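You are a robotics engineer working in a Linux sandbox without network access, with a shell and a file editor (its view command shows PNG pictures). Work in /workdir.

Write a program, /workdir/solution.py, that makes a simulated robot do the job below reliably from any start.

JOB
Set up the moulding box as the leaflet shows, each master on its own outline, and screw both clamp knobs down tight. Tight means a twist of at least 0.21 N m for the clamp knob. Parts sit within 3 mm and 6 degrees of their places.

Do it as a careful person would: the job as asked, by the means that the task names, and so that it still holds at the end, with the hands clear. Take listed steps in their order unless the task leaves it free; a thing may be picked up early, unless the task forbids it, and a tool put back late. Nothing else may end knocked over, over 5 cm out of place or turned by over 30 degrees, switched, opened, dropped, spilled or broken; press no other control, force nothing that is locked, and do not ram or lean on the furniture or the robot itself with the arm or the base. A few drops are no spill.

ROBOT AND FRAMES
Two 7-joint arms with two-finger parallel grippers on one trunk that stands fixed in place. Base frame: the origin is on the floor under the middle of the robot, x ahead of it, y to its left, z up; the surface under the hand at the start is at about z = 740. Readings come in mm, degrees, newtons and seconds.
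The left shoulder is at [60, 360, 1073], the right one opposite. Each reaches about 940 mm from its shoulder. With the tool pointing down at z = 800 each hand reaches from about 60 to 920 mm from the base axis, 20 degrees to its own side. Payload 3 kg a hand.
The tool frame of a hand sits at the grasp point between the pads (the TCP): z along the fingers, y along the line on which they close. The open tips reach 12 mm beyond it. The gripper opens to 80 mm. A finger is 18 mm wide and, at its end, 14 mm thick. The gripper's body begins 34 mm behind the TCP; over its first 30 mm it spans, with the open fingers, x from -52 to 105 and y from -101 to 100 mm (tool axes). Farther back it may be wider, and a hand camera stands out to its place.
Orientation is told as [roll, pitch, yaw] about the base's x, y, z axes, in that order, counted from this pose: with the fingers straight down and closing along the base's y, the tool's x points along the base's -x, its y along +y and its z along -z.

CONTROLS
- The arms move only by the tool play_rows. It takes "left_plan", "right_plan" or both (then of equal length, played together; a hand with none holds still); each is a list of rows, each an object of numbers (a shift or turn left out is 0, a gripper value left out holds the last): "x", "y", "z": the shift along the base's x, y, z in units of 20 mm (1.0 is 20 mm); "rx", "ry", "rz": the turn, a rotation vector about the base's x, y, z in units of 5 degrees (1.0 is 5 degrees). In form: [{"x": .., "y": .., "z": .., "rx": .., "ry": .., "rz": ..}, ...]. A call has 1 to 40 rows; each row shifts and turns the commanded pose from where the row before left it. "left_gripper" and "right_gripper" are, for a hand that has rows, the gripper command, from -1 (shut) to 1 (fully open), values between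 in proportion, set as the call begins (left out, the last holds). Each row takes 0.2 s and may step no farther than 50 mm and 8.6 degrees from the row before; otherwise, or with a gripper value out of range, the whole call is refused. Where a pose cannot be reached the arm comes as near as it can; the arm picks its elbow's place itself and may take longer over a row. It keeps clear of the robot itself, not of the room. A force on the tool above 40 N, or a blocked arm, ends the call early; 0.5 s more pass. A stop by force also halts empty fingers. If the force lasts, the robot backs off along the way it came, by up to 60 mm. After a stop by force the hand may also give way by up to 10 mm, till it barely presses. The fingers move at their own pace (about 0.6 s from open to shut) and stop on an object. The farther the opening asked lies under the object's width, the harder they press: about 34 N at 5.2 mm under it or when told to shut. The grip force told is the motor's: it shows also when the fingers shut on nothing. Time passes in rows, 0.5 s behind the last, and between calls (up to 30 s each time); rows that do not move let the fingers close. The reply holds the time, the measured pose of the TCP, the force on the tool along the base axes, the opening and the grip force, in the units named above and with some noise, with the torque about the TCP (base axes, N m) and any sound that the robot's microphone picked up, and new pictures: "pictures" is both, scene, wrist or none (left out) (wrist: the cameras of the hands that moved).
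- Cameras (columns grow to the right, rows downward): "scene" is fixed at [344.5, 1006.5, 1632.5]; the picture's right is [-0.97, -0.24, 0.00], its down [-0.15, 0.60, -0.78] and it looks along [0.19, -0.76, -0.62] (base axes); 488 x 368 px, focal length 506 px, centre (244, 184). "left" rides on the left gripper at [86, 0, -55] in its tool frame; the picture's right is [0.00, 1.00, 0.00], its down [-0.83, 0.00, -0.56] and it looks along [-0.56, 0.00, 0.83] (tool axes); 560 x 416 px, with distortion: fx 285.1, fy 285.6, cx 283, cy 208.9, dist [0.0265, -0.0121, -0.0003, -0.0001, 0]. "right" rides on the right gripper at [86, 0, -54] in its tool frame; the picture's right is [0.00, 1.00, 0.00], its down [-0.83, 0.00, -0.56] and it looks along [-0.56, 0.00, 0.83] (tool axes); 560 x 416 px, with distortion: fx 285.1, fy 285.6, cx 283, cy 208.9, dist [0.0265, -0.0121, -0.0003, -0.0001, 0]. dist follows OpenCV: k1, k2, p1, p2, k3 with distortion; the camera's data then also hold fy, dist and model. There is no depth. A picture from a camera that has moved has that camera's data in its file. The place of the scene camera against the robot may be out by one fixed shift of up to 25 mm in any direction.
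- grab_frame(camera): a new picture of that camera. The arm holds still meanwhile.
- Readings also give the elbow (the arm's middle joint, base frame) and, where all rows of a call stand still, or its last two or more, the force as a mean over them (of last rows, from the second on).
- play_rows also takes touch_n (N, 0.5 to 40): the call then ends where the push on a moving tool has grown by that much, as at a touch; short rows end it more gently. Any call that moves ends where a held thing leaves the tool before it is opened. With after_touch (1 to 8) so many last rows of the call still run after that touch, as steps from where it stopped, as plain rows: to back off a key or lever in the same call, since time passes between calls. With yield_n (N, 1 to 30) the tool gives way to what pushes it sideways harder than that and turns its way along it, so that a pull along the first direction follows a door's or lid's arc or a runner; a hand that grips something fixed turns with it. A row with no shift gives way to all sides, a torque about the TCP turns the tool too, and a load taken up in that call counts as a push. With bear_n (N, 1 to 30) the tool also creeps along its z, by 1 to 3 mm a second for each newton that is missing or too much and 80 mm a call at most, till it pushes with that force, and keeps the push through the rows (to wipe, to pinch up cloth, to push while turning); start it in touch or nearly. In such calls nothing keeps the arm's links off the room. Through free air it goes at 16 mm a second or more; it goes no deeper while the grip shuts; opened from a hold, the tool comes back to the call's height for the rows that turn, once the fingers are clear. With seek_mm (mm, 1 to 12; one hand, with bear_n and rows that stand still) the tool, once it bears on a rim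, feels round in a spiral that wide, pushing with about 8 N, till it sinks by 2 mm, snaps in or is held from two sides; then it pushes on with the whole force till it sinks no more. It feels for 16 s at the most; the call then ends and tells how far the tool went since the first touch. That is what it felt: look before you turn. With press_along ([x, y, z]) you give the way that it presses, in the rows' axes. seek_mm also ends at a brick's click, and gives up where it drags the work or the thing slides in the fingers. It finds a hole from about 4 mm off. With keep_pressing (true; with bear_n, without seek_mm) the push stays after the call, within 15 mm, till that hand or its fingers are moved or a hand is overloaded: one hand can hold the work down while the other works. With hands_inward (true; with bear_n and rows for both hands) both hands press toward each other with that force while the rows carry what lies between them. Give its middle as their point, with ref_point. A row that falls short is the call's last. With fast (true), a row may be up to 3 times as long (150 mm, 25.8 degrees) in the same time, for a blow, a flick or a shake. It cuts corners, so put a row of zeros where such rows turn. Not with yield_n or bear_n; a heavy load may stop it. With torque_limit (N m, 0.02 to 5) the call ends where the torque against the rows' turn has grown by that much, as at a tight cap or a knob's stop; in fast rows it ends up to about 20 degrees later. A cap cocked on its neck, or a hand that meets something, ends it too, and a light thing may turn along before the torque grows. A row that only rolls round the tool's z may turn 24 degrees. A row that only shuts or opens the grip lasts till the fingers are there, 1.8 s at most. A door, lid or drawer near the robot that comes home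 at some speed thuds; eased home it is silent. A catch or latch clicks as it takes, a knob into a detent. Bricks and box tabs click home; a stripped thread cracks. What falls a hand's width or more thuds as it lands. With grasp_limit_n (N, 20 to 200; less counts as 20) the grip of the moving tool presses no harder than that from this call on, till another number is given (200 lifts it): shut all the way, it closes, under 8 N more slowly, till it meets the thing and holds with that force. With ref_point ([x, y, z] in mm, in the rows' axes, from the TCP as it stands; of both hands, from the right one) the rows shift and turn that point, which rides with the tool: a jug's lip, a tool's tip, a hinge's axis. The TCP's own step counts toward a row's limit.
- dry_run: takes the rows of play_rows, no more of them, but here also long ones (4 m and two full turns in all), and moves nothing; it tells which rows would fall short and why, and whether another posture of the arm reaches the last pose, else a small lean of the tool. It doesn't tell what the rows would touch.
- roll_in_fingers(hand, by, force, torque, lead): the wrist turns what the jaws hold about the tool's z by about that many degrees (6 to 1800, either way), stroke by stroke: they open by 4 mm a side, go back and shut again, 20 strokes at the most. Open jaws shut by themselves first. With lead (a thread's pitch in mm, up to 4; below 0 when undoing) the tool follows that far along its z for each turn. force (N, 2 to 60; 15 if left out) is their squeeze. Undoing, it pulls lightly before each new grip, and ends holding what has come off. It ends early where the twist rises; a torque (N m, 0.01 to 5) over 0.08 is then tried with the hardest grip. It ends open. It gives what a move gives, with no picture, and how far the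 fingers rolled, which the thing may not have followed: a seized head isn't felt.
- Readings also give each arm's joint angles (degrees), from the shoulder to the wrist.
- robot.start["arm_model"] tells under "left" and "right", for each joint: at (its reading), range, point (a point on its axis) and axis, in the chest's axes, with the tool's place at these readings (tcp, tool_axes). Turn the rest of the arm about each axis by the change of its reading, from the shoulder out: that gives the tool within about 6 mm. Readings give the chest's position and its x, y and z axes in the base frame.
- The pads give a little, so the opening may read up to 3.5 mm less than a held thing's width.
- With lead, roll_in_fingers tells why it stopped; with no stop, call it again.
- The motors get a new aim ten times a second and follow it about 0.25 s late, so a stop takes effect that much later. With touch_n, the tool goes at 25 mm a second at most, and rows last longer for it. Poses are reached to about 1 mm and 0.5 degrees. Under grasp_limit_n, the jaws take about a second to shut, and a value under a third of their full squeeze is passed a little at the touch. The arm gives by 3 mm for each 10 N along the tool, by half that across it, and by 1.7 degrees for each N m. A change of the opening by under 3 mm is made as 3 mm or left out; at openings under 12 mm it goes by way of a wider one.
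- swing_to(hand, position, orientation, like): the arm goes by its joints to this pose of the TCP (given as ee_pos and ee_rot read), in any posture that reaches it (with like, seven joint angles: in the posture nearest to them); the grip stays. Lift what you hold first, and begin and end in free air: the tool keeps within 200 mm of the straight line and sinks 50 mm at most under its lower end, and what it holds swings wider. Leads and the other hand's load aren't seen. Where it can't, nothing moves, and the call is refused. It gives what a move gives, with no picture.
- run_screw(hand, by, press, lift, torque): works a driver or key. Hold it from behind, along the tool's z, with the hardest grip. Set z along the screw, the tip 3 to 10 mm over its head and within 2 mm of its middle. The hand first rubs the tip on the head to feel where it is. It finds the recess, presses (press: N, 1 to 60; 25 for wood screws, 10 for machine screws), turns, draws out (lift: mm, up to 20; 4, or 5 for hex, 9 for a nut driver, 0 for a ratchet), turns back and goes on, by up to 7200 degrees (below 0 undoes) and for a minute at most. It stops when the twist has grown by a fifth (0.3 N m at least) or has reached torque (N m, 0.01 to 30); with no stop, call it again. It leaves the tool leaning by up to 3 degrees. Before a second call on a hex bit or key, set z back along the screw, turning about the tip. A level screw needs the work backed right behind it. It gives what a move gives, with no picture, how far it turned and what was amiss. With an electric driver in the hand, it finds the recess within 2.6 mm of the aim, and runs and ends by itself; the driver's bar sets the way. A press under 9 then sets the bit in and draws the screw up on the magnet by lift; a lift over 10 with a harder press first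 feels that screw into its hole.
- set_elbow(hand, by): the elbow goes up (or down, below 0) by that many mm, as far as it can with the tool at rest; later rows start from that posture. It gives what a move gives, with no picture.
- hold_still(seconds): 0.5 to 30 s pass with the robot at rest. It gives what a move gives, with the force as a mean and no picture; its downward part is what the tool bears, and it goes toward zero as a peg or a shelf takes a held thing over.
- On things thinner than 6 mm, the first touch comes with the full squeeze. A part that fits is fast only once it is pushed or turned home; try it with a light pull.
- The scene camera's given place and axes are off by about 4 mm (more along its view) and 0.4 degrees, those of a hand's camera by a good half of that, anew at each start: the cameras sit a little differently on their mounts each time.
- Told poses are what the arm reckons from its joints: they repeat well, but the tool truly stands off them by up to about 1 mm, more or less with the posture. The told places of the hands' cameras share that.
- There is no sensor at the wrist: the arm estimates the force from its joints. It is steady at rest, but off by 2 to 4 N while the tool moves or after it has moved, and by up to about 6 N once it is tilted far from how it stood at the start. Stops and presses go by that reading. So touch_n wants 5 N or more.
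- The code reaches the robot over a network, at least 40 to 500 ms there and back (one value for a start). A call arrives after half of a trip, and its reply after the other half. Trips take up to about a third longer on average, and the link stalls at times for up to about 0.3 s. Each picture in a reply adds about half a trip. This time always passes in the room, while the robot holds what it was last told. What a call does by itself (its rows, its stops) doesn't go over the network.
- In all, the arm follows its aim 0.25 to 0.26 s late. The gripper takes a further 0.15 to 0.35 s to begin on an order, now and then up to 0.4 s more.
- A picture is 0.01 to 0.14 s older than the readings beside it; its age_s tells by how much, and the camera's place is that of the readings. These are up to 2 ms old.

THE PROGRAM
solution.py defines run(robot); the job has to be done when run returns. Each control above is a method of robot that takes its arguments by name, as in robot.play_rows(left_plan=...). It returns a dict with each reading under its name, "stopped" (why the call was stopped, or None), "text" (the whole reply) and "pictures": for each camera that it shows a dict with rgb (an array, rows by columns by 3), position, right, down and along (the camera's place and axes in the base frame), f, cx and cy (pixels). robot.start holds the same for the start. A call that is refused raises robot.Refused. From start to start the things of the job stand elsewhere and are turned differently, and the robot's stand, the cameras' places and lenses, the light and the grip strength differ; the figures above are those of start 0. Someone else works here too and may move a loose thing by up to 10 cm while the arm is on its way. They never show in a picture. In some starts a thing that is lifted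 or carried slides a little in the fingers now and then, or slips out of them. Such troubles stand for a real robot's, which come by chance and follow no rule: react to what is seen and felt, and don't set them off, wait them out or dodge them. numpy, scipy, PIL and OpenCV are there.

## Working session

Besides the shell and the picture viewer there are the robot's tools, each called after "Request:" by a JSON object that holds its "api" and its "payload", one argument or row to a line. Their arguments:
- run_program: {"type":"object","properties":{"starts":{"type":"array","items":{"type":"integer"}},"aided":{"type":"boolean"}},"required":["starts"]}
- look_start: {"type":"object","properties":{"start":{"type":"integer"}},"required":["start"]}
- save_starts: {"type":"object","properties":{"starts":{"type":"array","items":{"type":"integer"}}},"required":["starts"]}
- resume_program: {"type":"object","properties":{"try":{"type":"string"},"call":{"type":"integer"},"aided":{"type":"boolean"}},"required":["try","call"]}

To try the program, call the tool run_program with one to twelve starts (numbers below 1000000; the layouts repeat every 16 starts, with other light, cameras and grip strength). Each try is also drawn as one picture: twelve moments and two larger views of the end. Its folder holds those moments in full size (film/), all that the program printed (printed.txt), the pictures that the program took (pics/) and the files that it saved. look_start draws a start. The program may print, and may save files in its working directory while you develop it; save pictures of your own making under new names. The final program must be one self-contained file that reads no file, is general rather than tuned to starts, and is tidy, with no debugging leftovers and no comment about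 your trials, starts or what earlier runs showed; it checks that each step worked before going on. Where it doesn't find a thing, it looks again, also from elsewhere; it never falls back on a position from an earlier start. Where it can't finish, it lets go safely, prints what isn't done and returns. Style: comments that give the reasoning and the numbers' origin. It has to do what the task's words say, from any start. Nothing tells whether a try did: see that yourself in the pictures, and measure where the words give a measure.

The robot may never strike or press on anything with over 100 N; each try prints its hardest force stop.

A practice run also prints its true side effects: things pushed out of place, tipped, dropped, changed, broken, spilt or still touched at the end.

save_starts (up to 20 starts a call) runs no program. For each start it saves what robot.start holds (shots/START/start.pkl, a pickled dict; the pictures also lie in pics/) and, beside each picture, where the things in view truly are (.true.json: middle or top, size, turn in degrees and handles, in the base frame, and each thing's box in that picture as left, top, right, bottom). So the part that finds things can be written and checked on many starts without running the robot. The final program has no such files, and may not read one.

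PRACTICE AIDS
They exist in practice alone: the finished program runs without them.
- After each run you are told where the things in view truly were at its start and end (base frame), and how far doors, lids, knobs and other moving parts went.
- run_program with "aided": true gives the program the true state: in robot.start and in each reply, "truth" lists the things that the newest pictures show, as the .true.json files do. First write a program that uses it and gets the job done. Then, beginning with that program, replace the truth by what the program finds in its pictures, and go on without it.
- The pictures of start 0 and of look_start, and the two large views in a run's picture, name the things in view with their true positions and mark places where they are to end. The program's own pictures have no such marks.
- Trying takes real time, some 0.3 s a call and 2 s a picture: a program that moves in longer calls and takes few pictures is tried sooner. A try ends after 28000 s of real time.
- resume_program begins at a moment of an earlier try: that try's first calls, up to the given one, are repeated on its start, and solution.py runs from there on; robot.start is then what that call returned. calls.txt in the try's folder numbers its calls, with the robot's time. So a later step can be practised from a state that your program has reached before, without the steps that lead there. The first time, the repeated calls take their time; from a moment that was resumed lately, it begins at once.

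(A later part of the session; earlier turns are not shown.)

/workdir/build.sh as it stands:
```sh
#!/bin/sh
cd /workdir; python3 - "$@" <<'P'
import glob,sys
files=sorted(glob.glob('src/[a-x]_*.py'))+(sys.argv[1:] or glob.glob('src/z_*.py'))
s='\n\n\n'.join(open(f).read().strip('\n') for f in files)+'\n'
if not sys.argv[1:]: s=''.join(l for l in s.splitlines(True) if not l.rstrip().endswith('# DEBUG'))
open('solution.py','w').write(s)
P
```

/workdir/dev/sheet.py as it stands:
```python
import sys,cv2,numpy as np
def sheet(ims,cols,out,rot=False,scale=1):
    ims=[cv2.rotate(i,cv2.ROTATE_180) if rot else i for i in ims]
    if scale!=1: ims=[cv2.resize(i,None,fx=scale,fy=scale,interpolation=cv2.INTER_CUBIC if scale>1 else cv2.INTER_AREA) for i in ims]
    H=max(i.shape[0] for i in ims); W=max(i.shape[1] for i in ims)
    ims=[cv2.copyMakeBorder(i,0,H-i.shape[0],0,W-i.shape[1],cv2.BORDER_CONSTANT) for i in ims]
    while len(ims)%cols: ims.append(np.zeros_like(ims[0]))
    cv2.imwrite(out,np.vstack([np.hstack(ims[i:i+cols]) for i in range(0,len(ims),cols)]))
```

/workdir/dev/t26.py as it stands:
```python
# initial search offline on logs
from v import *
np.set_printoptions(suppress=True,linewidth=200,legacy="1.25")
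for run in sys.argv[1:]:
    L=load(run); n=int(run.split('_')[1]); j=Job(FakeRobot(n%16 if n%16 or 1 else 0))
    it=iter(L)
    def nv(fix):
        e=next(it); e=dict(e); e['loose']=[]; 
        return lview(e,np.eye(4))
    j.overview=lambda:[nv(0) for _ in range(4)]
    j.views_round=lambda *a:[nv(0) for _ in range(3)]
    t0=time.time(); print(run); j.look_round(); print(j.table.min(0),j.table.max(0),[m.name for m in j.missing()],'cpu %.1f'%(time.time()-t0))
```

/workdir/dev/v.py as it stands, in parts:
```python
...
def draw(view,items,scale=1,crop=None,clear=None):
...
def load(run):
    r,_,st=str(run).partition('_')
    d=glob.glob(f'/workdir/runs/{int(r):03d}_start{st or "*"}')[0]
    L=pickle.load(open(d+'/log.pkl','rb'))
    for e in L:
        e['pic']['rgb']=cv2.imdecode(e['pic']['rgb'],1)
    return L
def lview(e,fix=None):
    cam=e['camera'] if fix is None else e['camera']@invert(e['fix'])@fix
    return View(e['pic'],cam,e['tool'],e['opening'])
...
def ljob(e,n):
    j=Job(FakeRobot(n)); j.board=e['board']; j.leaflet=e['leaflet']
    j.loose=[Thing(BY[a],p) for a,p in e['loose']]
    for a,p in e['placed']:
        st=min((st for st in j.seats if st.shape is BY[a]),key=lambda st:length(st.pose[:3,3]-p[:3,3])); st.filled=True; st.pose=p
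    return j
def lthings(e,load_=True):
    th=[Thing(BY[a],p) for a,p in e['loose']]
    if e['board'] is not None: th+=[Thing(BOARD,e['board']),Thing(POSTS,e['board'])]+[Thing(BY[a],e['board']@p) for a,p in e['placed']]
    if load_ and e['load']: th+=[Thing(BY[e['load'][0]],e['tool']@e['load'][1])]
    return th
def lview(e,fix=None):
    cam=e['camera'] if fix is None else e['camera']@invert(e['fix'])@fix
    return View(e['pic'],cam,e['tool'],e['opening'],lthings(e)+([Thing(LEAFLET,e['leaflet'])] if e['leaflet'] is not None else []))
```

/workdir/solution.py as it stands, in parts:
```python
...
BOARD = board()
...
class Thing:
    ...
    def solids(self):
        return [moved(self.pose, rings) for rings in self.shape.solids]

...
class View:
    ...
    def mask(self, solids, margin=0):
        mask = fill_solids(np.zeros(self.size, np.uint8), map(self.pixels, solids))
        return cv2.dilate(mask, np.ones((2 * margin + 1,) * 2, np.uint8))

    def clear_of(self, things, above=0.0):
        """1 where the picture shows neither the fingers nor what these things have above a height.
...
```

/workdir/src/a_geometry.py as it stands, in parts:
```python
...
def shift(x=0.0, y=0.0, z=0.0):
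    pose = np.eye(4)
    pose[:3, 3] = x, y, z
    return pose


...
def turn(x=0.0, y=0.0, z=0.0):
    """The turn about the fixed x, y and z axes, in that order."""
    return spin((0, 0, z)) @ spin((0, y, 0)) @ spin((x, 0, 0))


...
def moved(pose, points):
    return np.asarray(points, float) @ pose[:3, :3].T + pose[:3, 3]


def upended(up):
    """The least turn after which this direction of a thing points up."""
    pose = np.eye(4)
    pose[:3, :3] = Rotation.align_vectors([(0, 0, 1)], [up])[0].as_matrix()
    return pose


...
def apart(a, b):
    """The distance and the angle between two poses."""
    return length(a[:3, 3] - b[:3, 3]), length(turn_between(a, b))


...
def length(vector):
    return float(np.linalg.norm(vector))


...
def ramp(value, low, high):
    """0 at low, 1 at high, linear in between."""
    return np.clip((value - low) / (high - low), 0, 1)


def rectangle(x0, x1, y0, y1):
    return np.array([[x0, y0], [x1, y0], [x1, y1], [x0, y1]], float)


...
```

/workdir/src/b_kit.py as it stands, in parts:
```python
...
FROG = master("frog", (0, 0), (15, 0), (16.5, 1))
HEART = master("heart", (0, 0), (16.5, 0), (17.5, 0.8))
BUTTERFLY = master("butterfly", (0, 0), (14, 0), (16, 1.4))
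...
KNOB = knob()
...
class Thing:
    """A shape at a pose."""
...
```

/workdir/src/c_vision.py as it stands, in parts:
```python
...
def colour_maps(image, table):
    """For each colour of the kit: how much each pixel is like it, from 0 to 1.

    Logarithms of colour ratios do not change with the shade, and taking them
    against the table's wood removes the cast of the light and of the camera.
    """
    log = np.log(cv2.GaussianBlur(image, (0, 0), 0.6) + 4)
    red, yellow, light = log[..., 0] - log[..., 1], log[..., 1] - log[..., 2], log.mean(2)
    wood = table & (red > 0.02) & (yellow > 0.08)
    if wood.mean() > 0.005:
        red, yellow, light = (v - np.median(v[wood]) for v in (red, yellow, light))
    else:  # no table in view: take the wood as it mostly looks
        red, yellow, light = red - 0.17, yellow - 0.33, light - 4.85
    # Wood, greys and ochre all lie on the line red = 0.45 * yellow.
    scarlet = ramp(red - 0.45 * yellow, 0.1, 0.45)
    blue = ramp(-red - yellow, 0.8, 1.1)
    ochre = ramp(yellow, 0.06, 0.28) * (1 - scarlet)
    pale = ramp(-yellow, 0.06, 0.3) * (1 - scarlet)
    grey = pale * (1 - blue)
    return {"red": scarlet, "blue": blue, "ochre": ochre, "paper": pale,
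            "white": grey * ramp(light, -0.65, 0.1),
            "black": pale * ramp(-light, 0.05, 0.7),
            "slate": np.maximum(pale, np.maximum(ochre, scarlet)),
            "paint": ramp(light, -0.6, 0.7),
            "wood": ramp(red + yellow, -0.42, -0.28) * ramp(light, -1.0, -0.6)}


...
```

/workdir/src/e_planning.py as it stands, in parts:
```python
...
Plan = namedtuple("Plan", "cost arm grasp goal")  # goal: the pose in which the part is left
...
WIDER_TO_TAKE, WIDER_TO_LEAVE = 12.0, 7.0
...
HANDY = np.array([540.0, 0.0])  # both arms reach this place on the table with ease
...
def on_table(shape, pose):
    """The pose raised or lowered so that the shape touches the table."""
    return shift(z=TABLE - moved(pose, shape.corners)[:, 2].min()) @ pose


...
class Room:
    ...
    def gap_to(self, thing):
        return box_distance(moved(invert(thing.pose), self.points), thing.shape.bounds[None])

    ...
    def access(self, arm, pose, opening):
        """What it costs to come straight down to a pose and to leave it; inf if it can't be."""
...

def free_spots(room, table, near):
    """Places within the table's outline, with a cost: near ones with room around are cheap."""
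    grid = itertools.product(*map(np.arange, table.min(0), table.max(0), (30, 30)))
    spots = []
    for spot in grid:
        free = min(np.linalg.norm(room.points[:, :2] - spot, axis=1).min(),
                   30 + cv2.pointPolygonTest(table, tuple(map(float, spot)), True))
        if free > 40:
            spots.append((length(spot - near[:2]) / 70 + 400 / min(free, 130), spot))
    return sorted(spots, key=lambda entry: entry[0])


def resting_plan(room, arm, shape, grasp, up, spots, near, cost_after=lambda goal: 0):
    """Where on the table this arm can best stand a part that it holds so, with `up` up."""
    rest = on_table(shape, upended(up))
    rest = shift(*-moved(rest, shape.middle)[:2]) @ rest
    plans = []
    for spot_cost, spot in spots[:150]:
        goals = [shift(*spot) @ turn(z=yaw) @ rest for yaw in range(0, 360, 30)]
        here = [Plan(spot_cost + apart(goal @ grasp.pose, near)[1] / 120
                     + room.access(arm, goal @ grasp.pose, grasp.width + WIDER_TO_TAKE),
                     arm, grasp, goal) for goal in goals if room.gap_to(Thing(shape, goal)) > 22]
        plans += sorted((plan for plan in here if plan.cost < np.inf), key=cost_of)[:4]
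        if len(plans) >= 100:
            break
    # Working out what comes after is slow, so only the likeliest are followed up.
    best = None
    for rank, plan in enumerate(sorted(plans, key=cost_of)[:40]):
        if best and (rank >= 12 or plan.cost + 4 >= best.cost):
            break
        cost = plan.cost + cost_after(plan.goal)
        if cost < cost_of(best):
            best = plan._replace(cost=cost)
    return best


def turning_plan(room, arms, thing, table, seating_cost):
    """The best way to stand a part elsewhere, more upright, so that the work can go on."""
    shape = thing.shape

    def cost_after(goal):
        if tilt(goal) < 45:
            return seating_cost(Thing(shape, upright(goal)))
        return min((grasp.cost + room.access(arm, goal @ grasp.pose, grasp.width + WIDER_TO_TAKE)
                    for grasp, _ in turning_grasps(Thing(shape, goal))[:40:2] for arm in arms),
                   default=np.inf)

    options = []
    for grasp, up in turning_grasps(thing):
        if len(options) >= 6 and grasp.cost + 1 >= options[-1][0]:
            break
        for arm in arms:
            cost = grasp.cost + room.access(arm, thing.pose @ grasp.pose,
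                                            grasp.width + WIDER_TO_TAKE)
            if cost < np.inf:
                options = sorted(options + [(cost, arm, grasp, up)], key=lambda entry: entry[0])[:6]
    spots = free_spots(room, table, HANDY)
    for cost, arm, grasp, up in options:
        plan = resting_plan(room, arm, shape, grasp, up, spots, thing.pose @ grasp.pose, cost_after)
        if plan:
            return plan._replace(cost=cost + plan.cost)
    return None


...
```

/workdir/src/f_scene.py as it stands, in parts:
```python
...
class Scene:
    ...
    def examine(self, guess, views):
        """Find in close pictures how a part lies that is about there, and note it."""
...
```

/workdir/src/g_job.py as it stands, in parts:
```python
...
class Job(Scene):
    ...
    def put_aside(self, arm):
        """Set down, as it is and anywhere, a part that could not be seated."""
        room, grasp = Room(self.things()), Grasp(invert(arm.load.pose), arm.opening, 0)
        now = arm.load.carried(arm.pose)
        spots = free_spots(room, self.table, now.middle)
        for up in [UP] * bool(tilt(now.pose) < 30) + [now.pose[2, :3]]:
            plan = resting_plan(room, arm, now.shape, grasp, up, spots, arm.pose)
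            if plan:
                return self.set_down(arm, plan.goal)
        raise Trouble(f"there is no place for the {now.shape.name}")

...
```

```bash
cd /workdir/dev; cat > t29.py <<'P'
# examine on logged close views
from v import *
np.set_printoptions(suppress=True,linewidth=200,legacy="1.25")
cases=[('11_1',range(20,23),KNOB,(505,-293,756)),('11_1',range(27,30),HEART,(491,-197,757)),('11_1',range(34,37),FROG,(704,-246,749)),('11_4',range(26,29),HEART,(748,-167,754)),('11_4',range(33,36),FROG,(614,-191,749)),
 ('12_6',[10],BUTTERFLY,(651,-124,748)),('12_6',[15],HEART,(469,-100,748)),('12_6',[20],FROG,(514,-280,748)),('12_6',[55],KNOB,(631,-252,748))]
ims=[]
for run,ids,shape,c in cases:
    L=load(run); e=L[ids[-1]]; j=ljob(e,int(run.split('_')[1])); j.table=rectangle(350,1014,-480,716)
    j.loose=[t for t in j.loose if length(t.middle-c)>40 and t.shape is not shape]
    V=[lview(L[i]) for i in ids]; print(run,shape.name,c); t0=time.time()
    ok=j.examine(Thing(shape,shift(*np.add(c,(4,-3,0))-shape.middle)),V); print(ok,'%.1f s'%(time.time()-t0))
    t=j.loose[-1]
    for v in V: ims.append(draw(v,[(t.shape,t.pose)],3,(np.array(c,float),60)))
sheet(ims,7,'/tmp/a.png')
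P
python3 t29.py
```

```text
11_1 clamp knob (505, -293, 756)
     [ 508.1 -291.1  755.8] tilt 9 [  0.5    0.12 799.74] 0.49
     [ 505.2 -291.6  756.2] tilt 90 [  0.89   0.22 749.21] 1.0
  examined clamp knob [ 505.2 -291.6  756.2] tilt 90 106 [  0.89   0.22 749.21]
True 0.8 s
11_1 heart master (491, -197, 757)
     [ 494.4 -189.2  748.8] tilt 0 [  0.35   0.32 854.12] 0.95
     [ 495.8 -192.   748.7] tilt 0 [  0.26   0.22 887.48] 1.0
     [ 487.9 -199.9  748.8] tilt 0 [  0.33   0.26 874.84] 0.95
     [ 487.8 -198.5  748.8] tilt 0 [  0.32   0.26 846.81] 0.92
     [ 495.  -198.8  756.2] tilt 4 [  0.27   0.21 835.04] 1.0
     [ 491.4 -195.7  757.4] tilt 91 [  0.85   0.81 834.69] 1.0
  examined heart master [ 491.4 -195.7  757.4] tilt 91 -32 [  0.85   0.81 834.69]
True 1.6 s
11_1 frog master (704, -246, 749)
     [ 705.1 -245.3  748.3] tilt 0 [  0.49   0.49 740.88] 0.3
     [ 706.1 -246.7  748.2] tilt 0 [  0.37   0.32 746.97] 0.3
     [ 705.9 -246.8  748.2] tilt 0 [  0.42   0.38 706.51] 0.3
     [ 708.6 -247.   748.3] tilt 0 [  0.34   0.3  721.69] 0.3
     [ 705.5 -245.9  750.5] tilt 0 [   0.75    0.75 1007.13] 0.3
     [ 705.3 -245.9  749.1] tilt 178 [  0.79   0.79 697.81] 1.0
  examined frog master [ 705.3 -245.9  749.1] tilt 178 -173 [  0.79   0.79 697.81]
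True 0.9 s
11_4 heart master (748, -167, 754)
     [ 755.8 -163.7  748.8] tilt 0 [  0.32   0.27 928.15] 1.0
     [ 755.6 -163.5  748.8] tilt 0 [  0.25   0.22 928.33] 1.0
     [ 745.6 -161.   748.8] tilt 0 [  0.29   0.25 925.49] 1.0
     [ 751.2 -166.3  748.7] tilt 0 [  0.28   0.21 880.51] 1.0
     [ 751.7 -170.4  753.8] tilt 9 [  0.33   0.28 931.67] 0.98
     [ 747.4 -167.2  754.6] tilt 91 [  0.85   0.85 879.81] 1.0
  examined heart master [ 747.4 -167.2  754.6] tilt 91 -179 [  0.85   0.85 879.81]
True 1.4 s
11_4 frog master (614, -191, 749)
     [ 612.2 -190.9  748.3] tilt 0 [  0.34   0.33 903.28] 0.3
     [ 609.5 -188.5  748.2] tilt 0 [  0.37   0.33 894.14] 0.31
     [ 610.2 -187.5  748.3] tilt 0 [  0.31   0.27 892.54] 0.31
     [ 612.5 -189.2  748.3] tilt 0 [  0.31   0.26 837.04] 0.3
     [ 613.9 -193.   751.3] tilt 5 [  0.42   0.38 919.01] 0.31
     [ 612.8 -191.4  749.6] tilt 179 [  0.82   0.82 909.64] 1.0
  examined frog master [ 612.8 -191.4  749.6] tilt 179 48 [  0.82   0.82 909.64]
True 1.3 s
12_6 butterfly master (651, -124, 748)
     [ 651.7 -124.2  748. ] tilt 0 [  0.86   0.86 369.66] 1.0
     [ 658.6 -122.6  748. ] tilt 0 [  0.41   0.33 396.75] 1.0
     [ 656.5 -119.5  748. ] tilt 0 [  0.41   0.35 382.33] 1.0
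     [ 653.5 -127.9  748. ] tilt 0 [  0.43   0.36 389.9 ] 1.0
     [ 656.1 -127.6  747.3] tilt 10 [  0.44   0.36 354.91] 1.0
     [ 652.  -125.   749.2] tilt 1 [  0.86   0.86 374.47] 1.0
  examined butterfly master [ 651.7 -124.2  748. ] tilt 0 -66 [  0.86   0.86 369.66]
True 0.6 s
12_6 heart master (469, -100, 748)
     [ 468.1 -100.2  748.8] tilt 0 [  0.93   0.93 388.81] 0.96
     [465.2 -97.5 748.7] tilt 0 [  0.5    0.46 376.71] 1.0
     [464.  -99.6 748.7] tilt 0 [  0.36   0.32 432.87] 1.0
     [ 472.5 -103.1  747.7] tilt 12 [  0.17   0.09 427.75] 1.0
     [468.6 -99.7 749.7] tilt 0 [  0.93   0.93 384.46] 0.95
  examined heart master [ 468.1 -100.2  748.8] tilt 0 78 [  0.93   0.93 384.46]
True 0.6 s
12_6 frog master (514, -280, 748)
     [ 515.1 -278.8  748.2] tilt 0 [  0.84   0.84 351.99] 1.0
     [ 515.7 -277.   748.2] tilt 0 [  0.53   0.47 329.04] 1.0
     [ 514.1 -278.6  748.3] tilt 0 [  0.41   0.38 365.55] 1.0
     [ 511.8 -276.2  748.2] tilt 0 [  0.51   0.47 395.51] 1.0
     [ 512.5 -278.9  738.7] tilt 16 [  0.58   0.48 309.46] 1.0
     [ 514.6 -278.5  746.9] tilt 4 [  0.84   0.84 347.98] 1.0
  examined frog master [ 515.1 -278.8  748.2] tilt 0 168 [  0.84   0.84 347.98]
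True 0.6 s
12_6 clamp knob (631, -252, 748)
     [ 631.4 -251.8  748.5] tilt 0 [  0.93   0.91 291.18] 1.0
     [ 631.4 -251.8  748.5] tilt 0 [  0.93   0.91 285.54] 1.0
     [ 631.5 -251.7  748.4] tilt 2 [  0.93   0.92 309.01] 1.0
     [ 631.5 -251.7  748.4] tilt 2 [  0.94   0.92 312.69] 1.0
  examined clamp knob [ 631.4 -251.8  748.5] tilt 0 -12 [  0.94   0.92 312.69]
True 0.4 s
```

View /tmp/a.png

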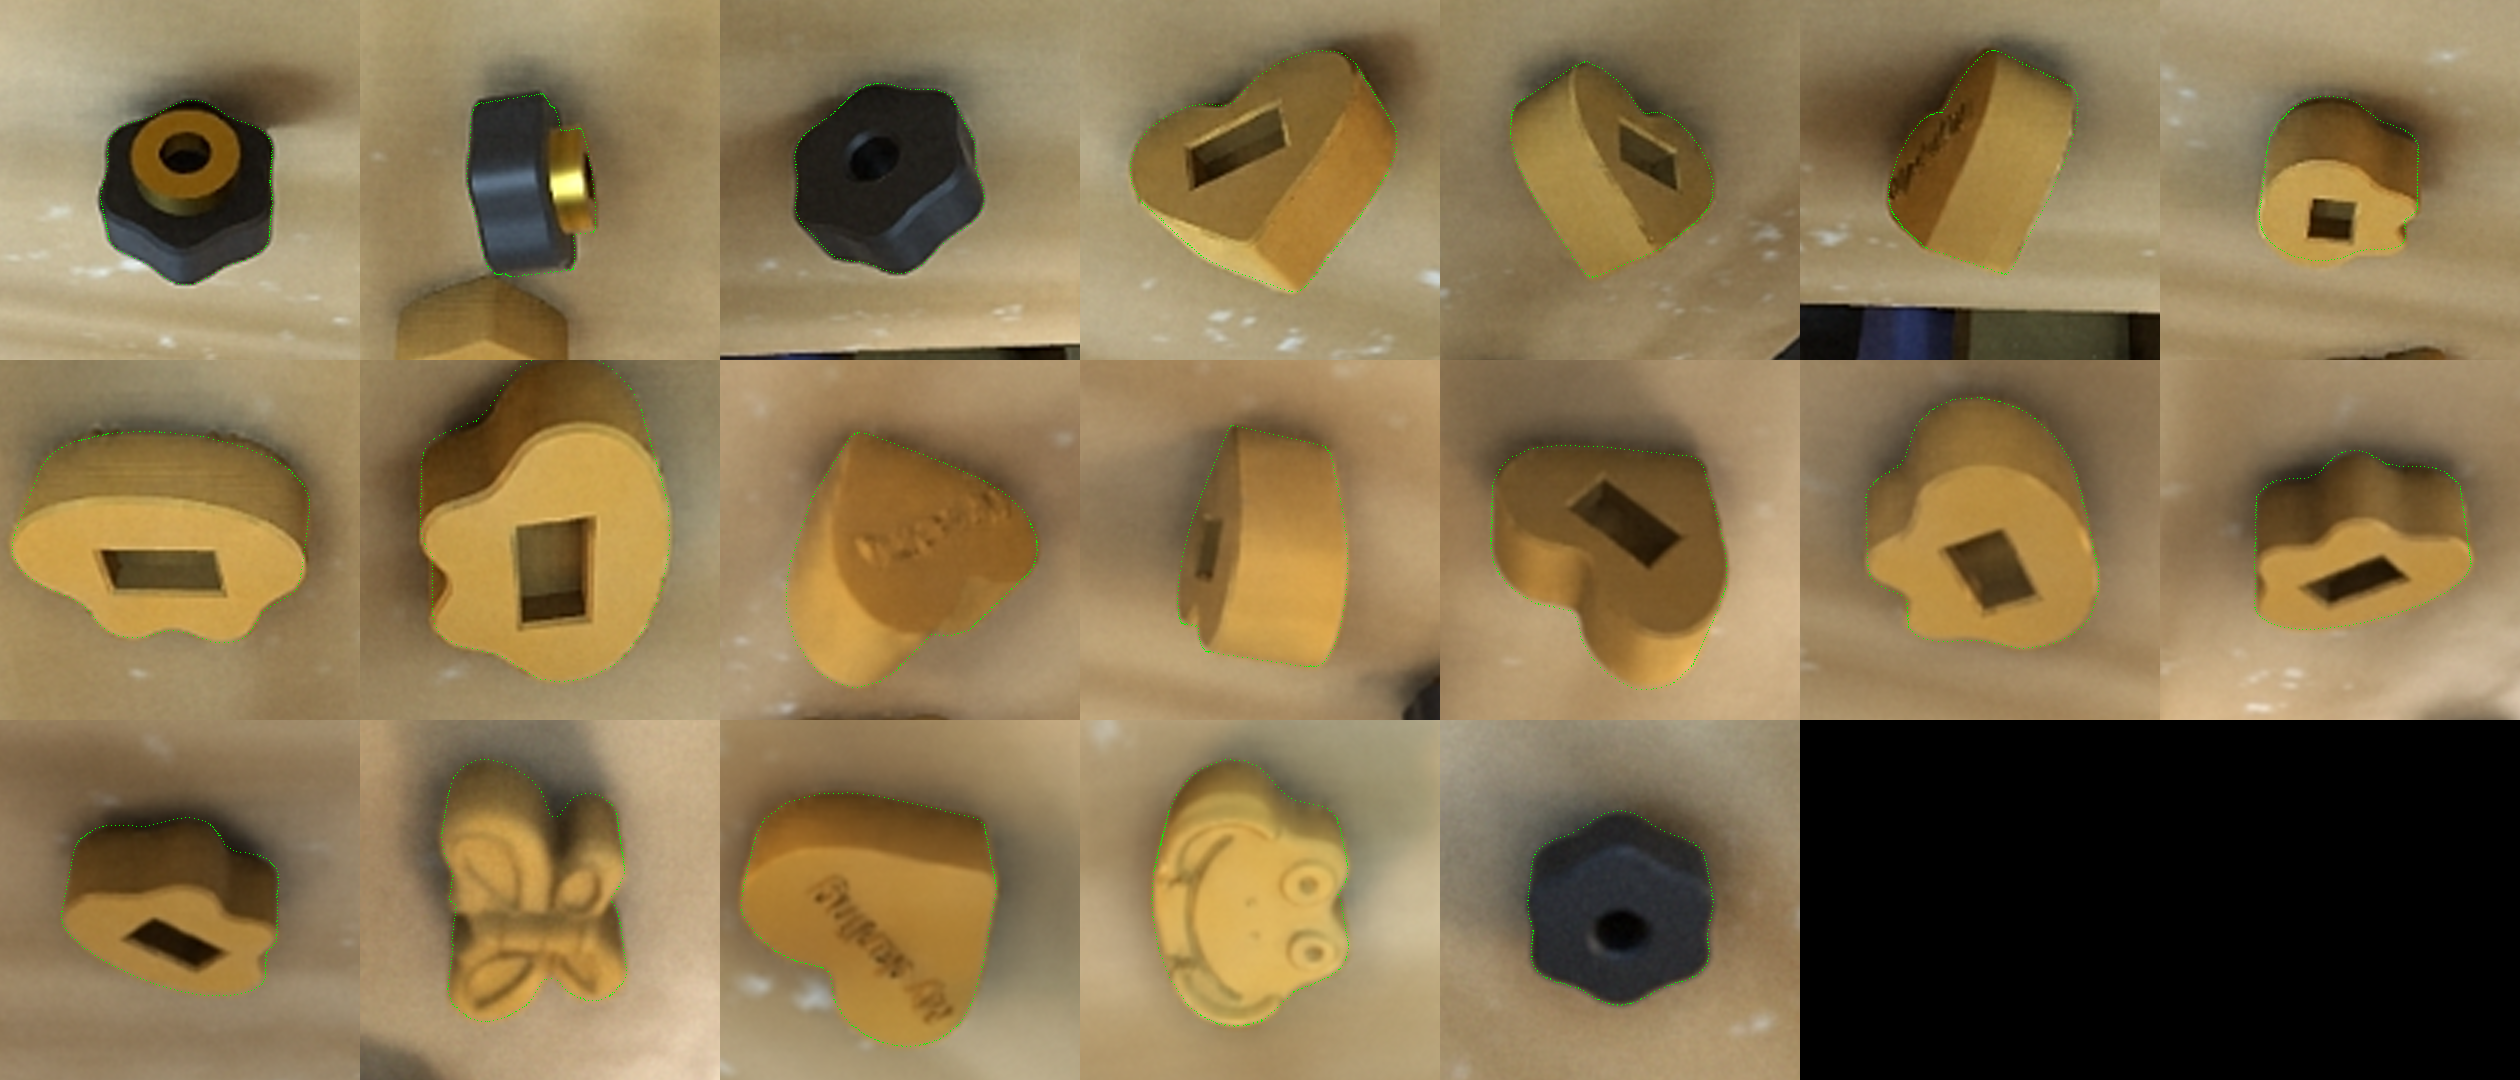

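```bash
cd /workdir/dev; cat > d.py <<'P'
from v import *
import solution
np.set_printoptions(suppress=True,linewidth=200,legacy="1.25",precision=2)
def rel(v):
    log=np.log(cv2.GaussianBlur(v.image,(0,0),0.6)+4); r,y,l=log[...,0]-log[...,1],log[...,1]-log[...,2],log.mean(2)
    return r,y,l
ims=[]
for run,ids in (('11_1',(20,21,22)),('12_6',(55,57,58,59,62,64,65,67,69)),('12_0',(2,3,5)),('12_13',(2,3,5))):
    L=load(run)
    for i in ids:
        v=lview(L[i]); ims.append(np.hstack([v.image[:,:,::-1],np.dstack([v.colours['black']*255]*3)]).astype(np.uint8)[::1,::1])
sheet([cv2.resize(i,None,fx=.6,fy=.6,interpolation=cv2.INTER_AREA) for i in ims],3,'/tmp/a.png')
P
python3 d.py
```

```text
(no output)
```

View /tmp/a.png

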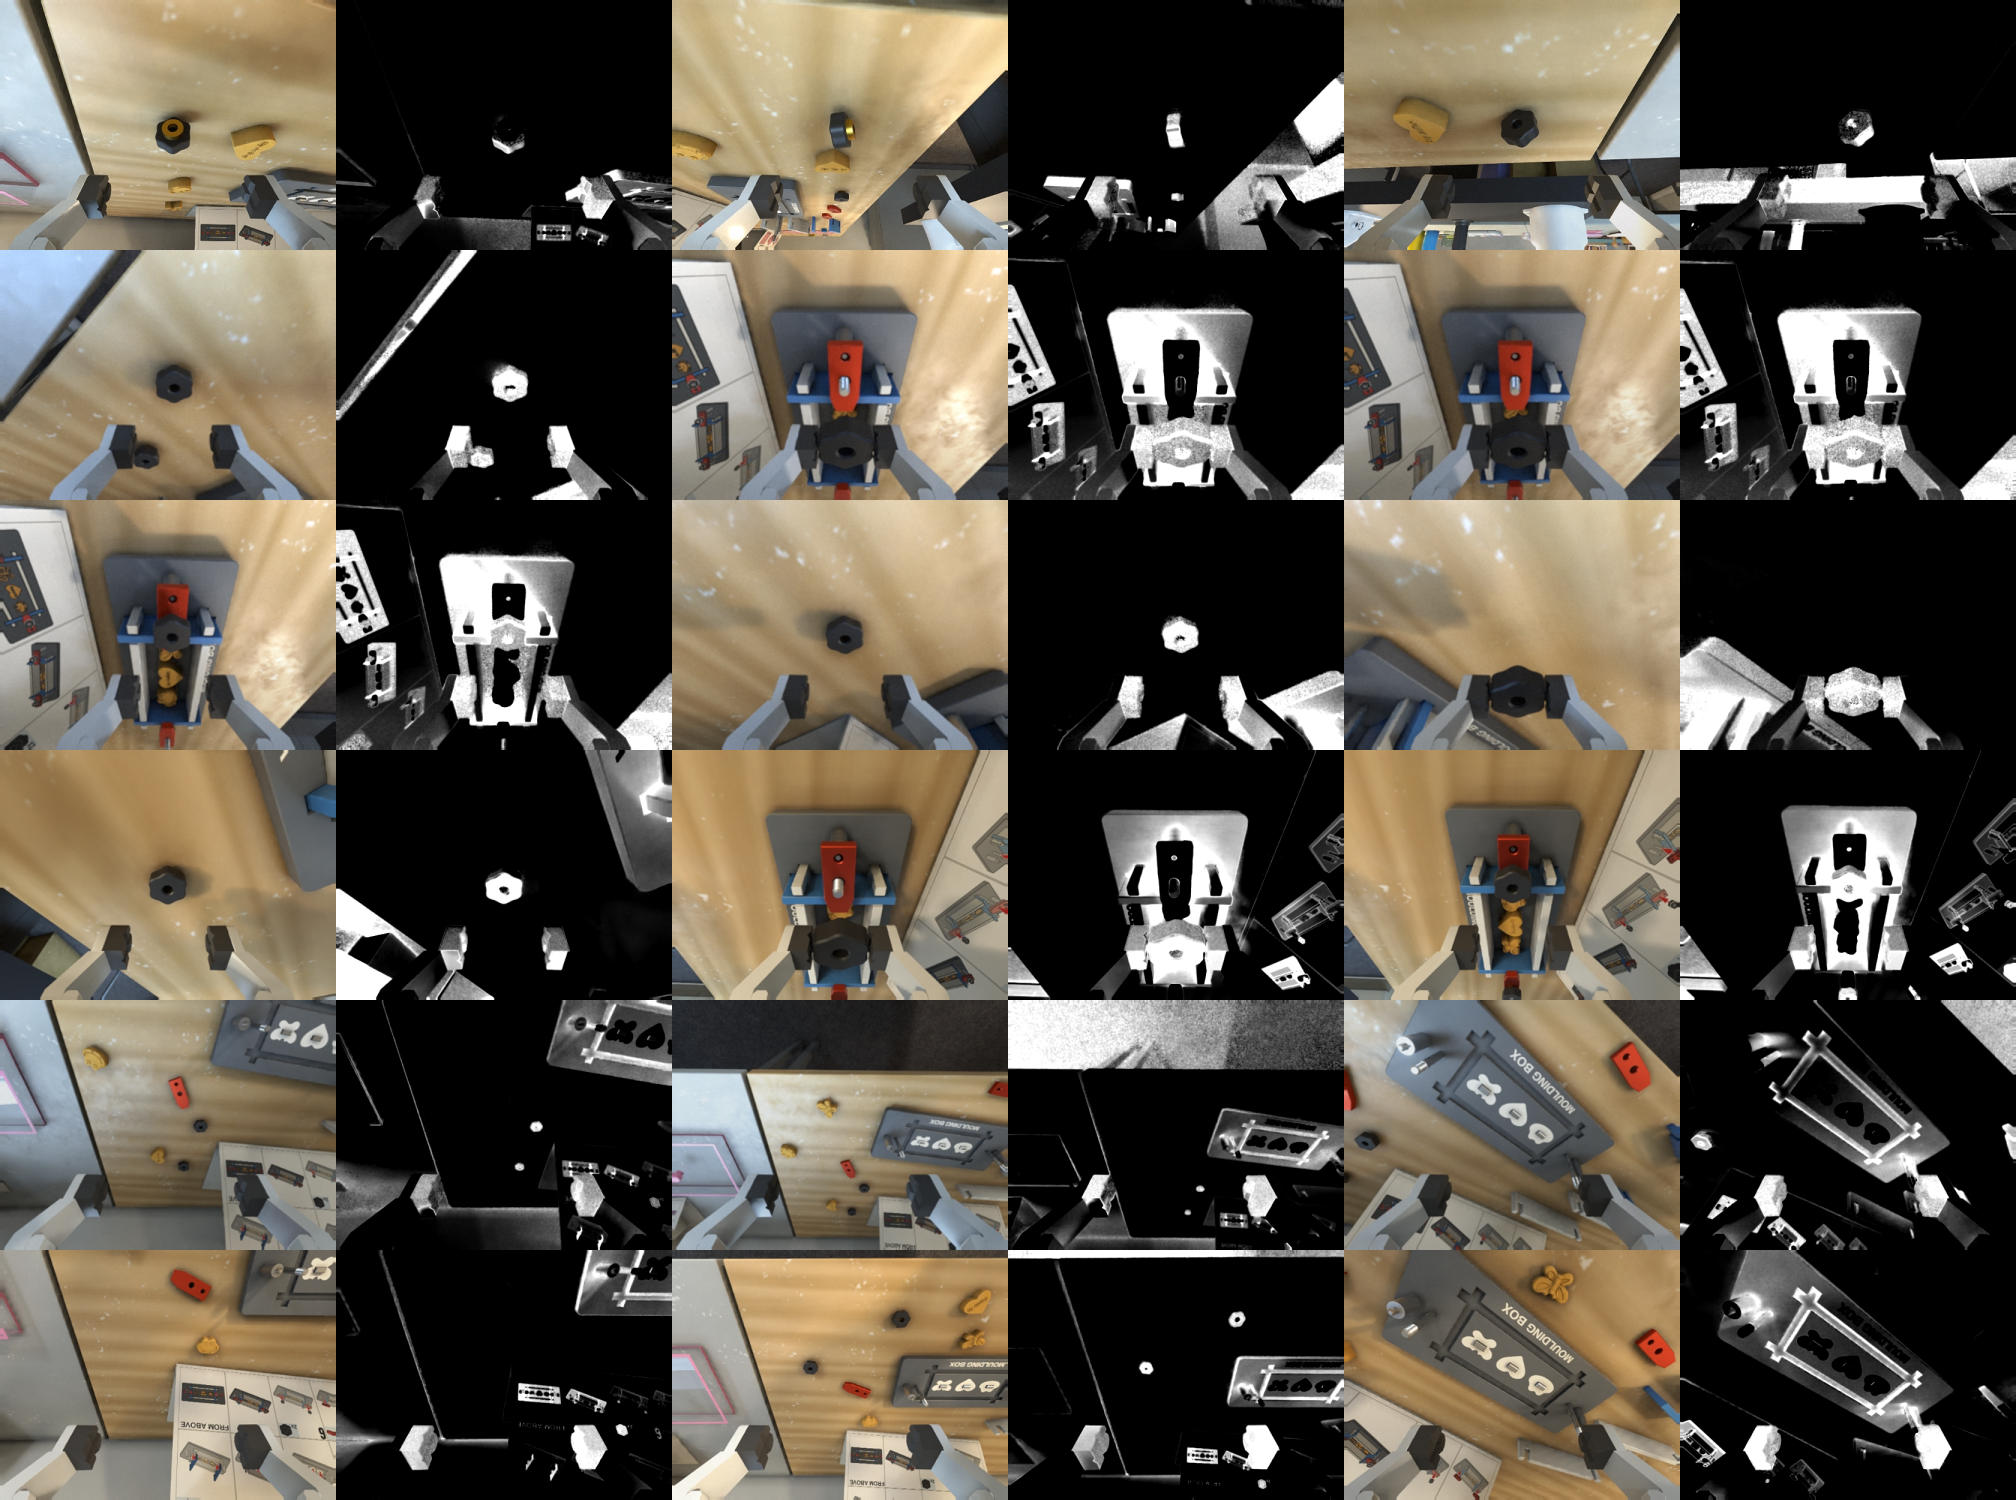

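```bash
cd /workdir/dev; cat > d.py <<'P'
from v import *
import solution
np.set_printoptions(suppress=True,linewidth=200,legacy="1.25",precision=2)
def rel(v):
    log=np.log(cv2.GaussianBlur(v.image,(0,0),0.6)+4); r,y,l=log[...,0]-log[...,1],log[...,1]-log[...,2],log.mean(2)
    w=(v.colours['wood']>.9)&(v.blind==0)&(r>.02)&(y>.08)
    return [a-np.median(a[w]) for a in (r,y,l)]
for run,ids in (('11_1',(20,21,22)),('12_6',(2,3,4,5,55,57,59,62,64,65,67,69)),('12_0',(2,3,4,5,6)),('12_13',(2,3,4,5)),('12_10',(2,3,4,5))):
    L=load(run)
    for i in ids:
        e=L[i]; v=lview(e); r,y,l=rel(v); th=lthings(e if i>10 else L[10])
        kn=[t for t in th if t.shape is KNOB] if run!='11_1' else [Thing(KNOB,shift(505,-291.6,748))]
        m=cv2.erode(v.mask([s for t in kn for s in t.solids[:1]]),np.ones((3,3)))*(1-v.blind)>0
        b=cv2.erode(v.mask([s for t in th if t.shape is BOARD for s in t.solids]),np.ones((5,5)))*v.clear_of([t for t in th if t.shape is not BOARD])>0
        w=(v.clear_of(th)>0)&(v.colours['wood']>.3)&(r>-.1)
        q=lambda a,m:np.percentile(a[m],(15,50,85)) if m.sum()>20 else None
        print(run,i,'knob l',q(l,m),'y',q(y,m),'board l',q(l,b),'wood l.5%%',np.percentile(l[w],.5).round(2))
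P
python3 d.py
```

```text
11_1 20 knob l [-1.81 -1.23 -0.89] y [-0.19  0.03  1.28] board l [-1.12 -0.61 -0.24] wood l.5%% -0.8
11_1 21 knob l [-1.21 -0.78 -0.34] y [-0.38 -0.04  0.35] board l [-0.82 -0.38 -0.24] wood l.5%% -0.79
11_1 22 knob l [-1.52 -1.44 -0.88] y [-0.32 -0.13 -0.08] board l None wood l.5%% -0.76
12_6 2 knob l [-1.   -0.62 -0.53] y [-0.45 -0.39 -0.27] board l [-0.73 -0.46 -0.2 ] wood l.5%% -0.82
12_6 3 knob l [-1.27 -1.02 -0.75] y [-0.42 -0.34 -0.14] board l [-0.81 -0.56 -0.13] wood l.5%% -0.84
12_6 4 knob l [-1.39 -1.07 -0.8 ] y [-0.45 -0.31 -0.12] board l [-0.71 -0.47 -0.26] wood l.5%% -0.82
12_6 5 knob l None y None board l [-0.83 -0.54 -0.23] wood l.5%% -0.86
12_6 55 knob l [-1.32 -1.08 -1.  ] y [-0.34 -0.28 -0.19] board l [-1.37 -1.27 -1.18] wood l.5%% -0.77
12_6 57 knob l [-1.61 -1.41 -1.28] y [-0.3  -0.23 -0.19] board l [-1.1  -0.75 -0.37] wood l.5%% -0.87
12_6 59 knob l [-1.49 -1.15 -1.03] y [-0.32 -0.24 -0.21] board l [-1.23 -0.77 -0.38] wood l.5%% -0.87
12_6 62 knob l [-1.33 -1.14 -1.04] y [-0.34 -0.3  -0.18] board l [-1.25 -1.09 -0.53] wood l.5%% -0.77
12_6 64 knob l [-1.58 -1.49 -1.28] y [-0.31 -0.25 -0.19] board l [-0.99 -0.69 -0.5 ] wood l.5%% -0.52
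12_6 65 knob l [-1.31 -0.86 -0.78] y [-0.4  -0.37 -0.04] board l [-0.45 -0.3  -0.21] wood l.5%% -0.38
12_6 67 knob l [-1.3  -1.13 -1.02] y [-0.42 -0.33 -0.2 ] board l [-0.71 -0.51 -0.36] wood l.5%% -0.74
12_6 69 knob l [-1.2  -1.   -0.85] y [-0.42 -0.4  -0.22] board l [-0.93 -0.53 -0.38] wood l.5%% -0.75
12_0 2 knob l [-1.54 -1.13 -1.04] y [-0.27 -0.23 -0.03] board l [-0.46 -0.27 -0.16] wood l.5%% -0.8
12_0 3 knob l [-1.54 -1.27 -1.15] y [-0.27 -0.19 -0.05] board l [-0.63 -0.37 -0.18] wood l.5%% -0.85
12_0 4 knob l [-1.72 -1.12 -0.83] y [-0.31 -0.2  -0.11] board l [-0.57 -0.31  0.01] wood l.5%% -0.77
12_0 5 knob l None y None board l [-0.39 -0.1   0.2 ] wood l.5%% -0.82
12_0 6 knob l None y None board l [-0.36 -0.06  0.07] wood l.5%% -0.74
12_13 2 knob l None y None board l [-0.54 -0.24 -0.18] wood l.5%% -0.74
12_13 3 knob l [-1.09 -0.97 -0.84] y [-0.4  -0.29 -0.1 ] board l [-0.6  -0.33 -0.03] wood l.5%% -0.8
12_13 4 knob l [-1.4  -0.92 -0.7 ] y [-0.38 -0.16 -0.02] board l [-0.43 -0.19 -0.09] wood l.5%% -0.63
12_13 5 knob l None y None board l [-0.45 -0.21 -0.1 ] wood l.5%% -0.64
12_10 2 knob l [-0.98 -0.76 -0.54] y [-0.41 -0.35 -0.17] board l [-0.65 -0.39 -0.3 ] wood l.5%% -0.68
12_10 3 knob l [-1.11 -0.81 -0.4 ] y [-0.42 -0.35 -0.18] board l [-0.71 -0.41 -0.11] wood l.5%% -0.91
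12_10 4 knob l [-1.39 -0.8  -0.28] y [-0.36 -0.28 -0.08] board l [-0.56 -0.3  -0.2 ] wood l.5%% -0.7
12_10 5 knob l None y None board l [-0.5  -0.26 -0.19] wood l.5%% -0.6
```

```bash
cd /workdir && python3 - <<'P'
p='/workdir/src/c_vision.py'; s=open(p).read()
s=s.replace('''            "black": pale * ramp(-light, 0.05, 0.7),
''','''            "black": np.maximum(grey * ramp(-light, 0.15, 0.85),
                                (1 - blue) * (1 - scarlet) * ramp(-light, 0.85, 1.3)),
''')
open(p,'w').write(s)
P
./build.sh dev/tail.py; cd dev; python3 t26.py 12_0 12_10 12_13 12_6 | grep -E "knob|cpu"; python3 t29.py | grep -B1 -E "examined clamp"; sed -i 's/j.table=cv2.convexHull.*/j.table=rectangle(standing[:,0].min()-20,1014,standing[:,1].min()-20,716); j.surveyed=True; j.inspect=lambda *a:None; j.views_round=lambda *a:None/' t22.py; python3 t22.py 0 10 15 | cut -c1-150
```

```text
  found 0.75 clamp knob [ 927.4 -202.2  748.5] 2.0 [  0.87   0.87 150.21]
  found 0.75 clamp knob [ 794.6 -169.3  748.5] 35.3 [  0.81   0.81 508.32]
[ 450. -418.] [1014.  716.] [] cpu 10.4
  found 0.75 clamp knob [ 635.5 -409.4  748.5] 13.5 [  0.92   0.92 279.87]
  found 0.75 clamp knob [ 677.5 -240.7  748.5] 5.5 [  0.9    0.9  510.46]
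[ 492. -472.] [1014.  716.] [] cpu 13.9
  found 0.75 clamp knob [ 440.7 -129.3  748.5] -21.5 [  0.87   0.87 157.1 ]
  found 0.75 clamp knob [ 545.6 -308.6  748.5] 20.7 [  0.86   0.85 139.37]
[ 354. -424.] [1014.  716.] [] cpu 10.6
  found 0.75 clamp knob [ 630.9 -252.   748.5] 46.7 [  0.92   0.92 278.96]
  found 0.75 clamp knob [ 726.7 -193.8  748.5] 52.5 [  0.84   0.82 132.7 ]
[ 402. -322.] [1014.  716.] [] cpu 10.4
     [ 505.2 -291.5  756.3] tilt 90 [  0.9    0.87 744.7 ] 1.0
  examined clamp knob [ 505.2 -291.5  756.3] tilt 90 -73 [  0.9    0.87 744.7 ]
--
     [ 631.5 -251.7  748.4] tilt 2 [  0.94   0.94 314.33] 1.0
  examined clamp knob [ 631.4 -251.8  748.5] tilt 0 -12 [  0.94   0.94 314.33]
start 0 [611.0 3.0 740.0] rpy [0.0 0.0 -99.0] leaflet [870.1 83.9 740.0] rpy [-0.0 0.0 -96.4] []
  butterfly master right cost  5.7 lean  0-> 0 slack 324 176 twist  -14    6 route 3
  frog master      right cost  6.4 lean  0-> 0 slack 208 102 twist    8   -1 route 3
  heart master     right cost 16.0 lean 20->20 slack  22  99 twist  144   -4 route 2
  long wall        left  cost  2.6 lean  0-> 0 slack 134 191 twist  -48  -22 route 3
  long wall        left  cost  4.2 lean  0-> 0 slack  52 119 twist  -41  -24 route 2
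  end wall         left  cost  3.7 lean  0-> 0 slack 202 196 twist  -36   62 route 3
  end wall         left  cost  4.5 lean  0-> 0 slack 337  89 twist  -53   75 route 2
  clamp strap      right cost  2.7 lean  0-> 0 slack 127 218 twist  -36   11 route 2
  clamp strap      left  cost 18.0 lean 30->30 slack 235 186 twist   15  103 route 2
  clamp knob       right cost  2.3 lean  0-> 0 slack  40 219 twist  -23   11 route 2
  screw right lean 0 slack 219 sweep clearance 30Traceback (most recent call last):
  File "/workdir/dev/t22.py", line 44, in <module>
    try: j.advance()
         ~~~~~~~~~^^
  File "/workdir/solution.py", line 1878, in advance
    self.fill_one([seat for seat in step if not seat.filled])
    ~~~~~~~~~~~~~^^^^^^^^^^^^^^^^^^^^^^^^^^^^^^^^^^^^^^^^^^^^
  File "/workdir/solution.py", line 1843, in fill_one
    detour = turning_plan(room, self.arms, part, self.table, lambda stood, room=room: min(
        map(cost_of, seatings(room, stood).values())))
  File "/workdir/solution.py", line 1295, in turning_plan
    spots = free_spots(room, table, HANDY)
  File "/workdir/solution.py", line 1245, in free_spots
    30 + cv2.pointPolygonTest(table, tuple(map(float, spot)), True))
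         ~~~~~~~~~~~~~~~~~~~~^^^^^^^^^^^^^^^^^^^^^^^^^^^^^^^^^^^^^^
cv2.error: OpenCV(4.12.0) /io/opencv/modules/imgproc/src/geometry.cpp:105: error: (-215:Assertion failed) total >= 0 && (depth == CV_32S || depth == CV_32F) in function 'pointPolygonTest'
```

```bash
cd /workdir && python3 - <<'P'
p='/workdir/src/e_planning.py'; s=open(p).read()
a=s.index('def free_spots'); b=s.index('    # Working out what comes after')
s=s[:a]+'''def from_edge(table, points):
    """How far within the table's outline the outermost of these points is."""
    points = np.atleast_2d(points)[:, :2]
    return min((points - table.min(0)).min(), (table.max(0) - points).min())


def free_spots(room, table, around):
    """Places on the table, with a cost: those around a point and with room are cheap."""
    spots = []
    for spot in itertools.product(*map(np.arange, table.min(0), table.max(0), (30, 30))):
        free = min(np.linalg.norm(room.points[:, :2] - spot, axis=1).min(), from_edge(table, spot))
        if free > 40:
            spots.append((length(spot - around[:2]) / 70 + 400 / min(free, 130), spot))
    return sorted(spots, key=lambda entry: entry[0])


def resting_plan(room, table, arm, thing, grasp, up, around, cost_after=lambda goal: 0):
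    """Where on the table this arm can best stand a part that it holds so, with `up` up."""
    shape = thing.shape
    rest = on_table(shape, upended(up))
    rest = shift(*-moved(rest, shape.middle)[:2]) @ rest
    plans = []
    for spot_cost, spot in free_spots(room, table, around)[:150]:
        stood = [Thing(shape, shift(*spot) @ turn(z=yaw) @ rest) for yaw in range(0, 360, 30)]
        here = [Plan(spot_cost + apart(one.pose, thing.pose)[1] / 120
                     + room.access(arm, one.pose @ grasp.pose, grasp.width + WIDER_TO_TAKE),
                     arm, grasp, one.pose)
                for one in stood if from_edge(table, one.corners) > 30 and room.gap_to(one) > 22]
        plans += sorted((plan for plan in here if plan.cost < np.inf), key=cost_of)[:4]
        if len(plans) >= 100:
            break
'''+s[b:]
s=s.replace('''    spots = free_spots(room, table, HANDY)
    for cost, arm, grasp, up in options:
        plan = resting_plan(room, arm, shape, grasp, up, spots, thing.pose @ grasp.pose, cost_after)
''','''    for cost, arm, grasp, up in options:
        plan = resting_plan(room, table, arm, thing, grasp, up, HANDY, cost_after)
''')
open(p,'w').write(s)
p='/workdir/src/g_job.py'; s=open(p).read()
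s=s.replace('''        spots = free_spots(room, self.table, now.middle)
''','')
s=s.replace("resting_plan(room, arm, now.shape, grasp, up, spots, arm.pose)","resting_plan(room, self.table, arm, now, grasp, up, now.middle)")
open(p,'w').write(s)
P
./build.sh dev/tail.py; cd dev; sed -i 's/j.table=rectangle(standing\[:,0\].min()-20,1014,standing\[:,1\].min()-20,716)/j.table=rectangle(standing[:,0].min()-15,1014,standing[:,1].min()-15,716)/' t22.py; python3 t22.py 0 10 15 | cut -c1-150
```

```text
start 0 [611.0 3.0 740.0] rpy [0.0 0.0 -99.0] leaflet [870.1 83.9 740.0] rpy [-0.0 0.0 -96.4] []
  butterfly master right cost  5.7 lean  0-> 0 slack 324 176 twist  -14    6 route 3
  frog master      right cost  6.4 lean  0-> 0 slack 208 102 twist    8   -1 route 3
  heart master     right cost 16.0 lean 20->20 slack  22  99 twist  144   -4 route 2
  long wall        left  cost  2.6 lean  0-> 0 slack 134 191 twist  -48  -22 route 3
  long wall        left  cost  4.2 lean  0-> 0 slack  52 119 twist  -41  -24 route 2
  end wall         left  cost  3.7 lean  0-> 0 slack 202 196 twist  -36   62 route 3
  end wall         left  cost  4.5 lean  0-> 0 slack 337  89 twist  -53   75 route 2
  clamp strap      right cost  2.7 lean  0-> 0 slack 127 218 twist  -36   11 route 2
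  clamp strap      left  cost 18.0 lean 30->30 slack 235 186 twist   15  103 route 2
  clamp knob       right cost  2.3 lean  0-> 0 slack  40 219 twist  -23   11 route 2
  screw right lean 0 slack 219 sweep clearance 30
  detour clamp knob 26.6 direct inf
  clamp knob       right cost 26.6 lean 50->50 slack   6 298 twist -147  -54 SET DOWN [563.2 -260.7 740.0] rpy [0.0 0.0 0.0]
  clamp knob       right cost  2.6 lean  0-> 0 slack 280  62 twist    4   -4 route 3
  screw left lean 0 slack 188 sweep clearance 30
  cpu 16.8
start 10 [792.0 -112.0 740.0] rpy [0.0 0.0 93.0] leaflet [945.5 52.5 740.0] rpy [-0.0 0.0 -102.6] []
  frog master      right cost  6.6 lean  0-> 0 slack 196  42 twist  -39   33 route 2
  heart master     right cost  6.9 lean  0-> 0 slack 312  29 twist  -27   59 route 2
  detour butterfly master 26.9 direct inf
  butterfly master right cost 26.9 lean 30->30 slack  14 174 twist  -60   64 SET DOWN [650.9 -102.0 740.0] rpy [0.0 0.0 -150.0]
  butterfly master right cost 10.0 lean  0-> 0 slack 153  13 twist   86  -30 route 2
  long wall        left  cost 10.7 lean 20->20 slack 145  13 twist  -69  -24 route 2
  detour long wall 21.9 direct inf
  long wall        left  cost 21.9 lean  0-> 0 slack  94 200 twist  -39  -47 SET DOWN [589.8 79.0 740.0] rpy [0.0 0.0 -120.0]
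  long wall        right cost 12.3 lean 10->10 slack 164   6 twist  -16   39 route 3
  end wall         right cost  5.4 lean  0-> 0 slack  93  70 twist   -5  -54 route 2
  end wall         left  cost  7.7 lean 10->10 slack 202  26 twist  -72   82 route 3
  clamp strap      right cost  4.2 lean  0-> 0 slack 254  56 twist  134   38 route 2
  clamp strap      left  cost  7.5 lean 10->10 slack 150  14 twist   93  -23 route 2
  clamp knob       right cost  2.0 lean  0-> 0 slack 220  57 twist  -27   38 route 2
  screw right lean 0 slack 57 sweep clearance 30
  clamp knob       right cost 14.7 lean  3-> 3 slack 178   4 twist  -52  -39 route 2
  screw left lean 3 slack 10 sweep clearance 30
  cpu 36.3
start 15 [656.0 121.0 740.0] rpy [0.0 0.0 -8.0] leaflet [886.4 156.6 740.0] rpy [0.0 -0.0 -87.6] []
  frog master      right cost  7.1 lean  0-> 0 slack 187  70 twist   31   85 route 2
  butterfly master right cost 11.6 lean 20->20 slack  44  39 twist  -13 -107 route 2
  detour heart master 19.4 direct inf
  heart master     right cost 19.4 lean 30->30 slack  18 208 twist  -10   76 SET DOWN [559.3 -32.2 740.0] rpy [0.0 0.0 -30.0]
  heart master     left  cost  6.8 lean  0-> 0 slack 161 158 twist   83   89 route 2
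  long wall        left  cost  2.5 lean  0-> 0 slack 193 173 twist  -62   63 route 3
  long wall        left  cost  3.5 lean  0-> 0 slack 126 192 twist  -61   56 route 2
  end wall         left  cost  3.7 lean  0-> 0 slack 256 250 twist  -51  -31 route 2
  end wall         left  cost  3.9 lean  0-> 0 slack 300  70 twist  -26  -31 route 2
  clamp strap      right cost  4.4 lean  0-> 0 slack  97 114 twist   55  -99 route 2
  clamp strap      left  cost  6.3 lean 20->20 slack 333 106 twist  -93   66 route 2
  clamp knob       left  cost  3.3 lean  0-> 0 slack  48  49 twist  -12   57 route 2
  screw left lean 0 slack 49 sweep clearance 30
  clamp knob       right cost  3.5 lean  0-> 0 slack  63 116 twist    2   81 route 2
  screw left lean 0 slack 278 sweep clearance 30
  cpu 24.4
```

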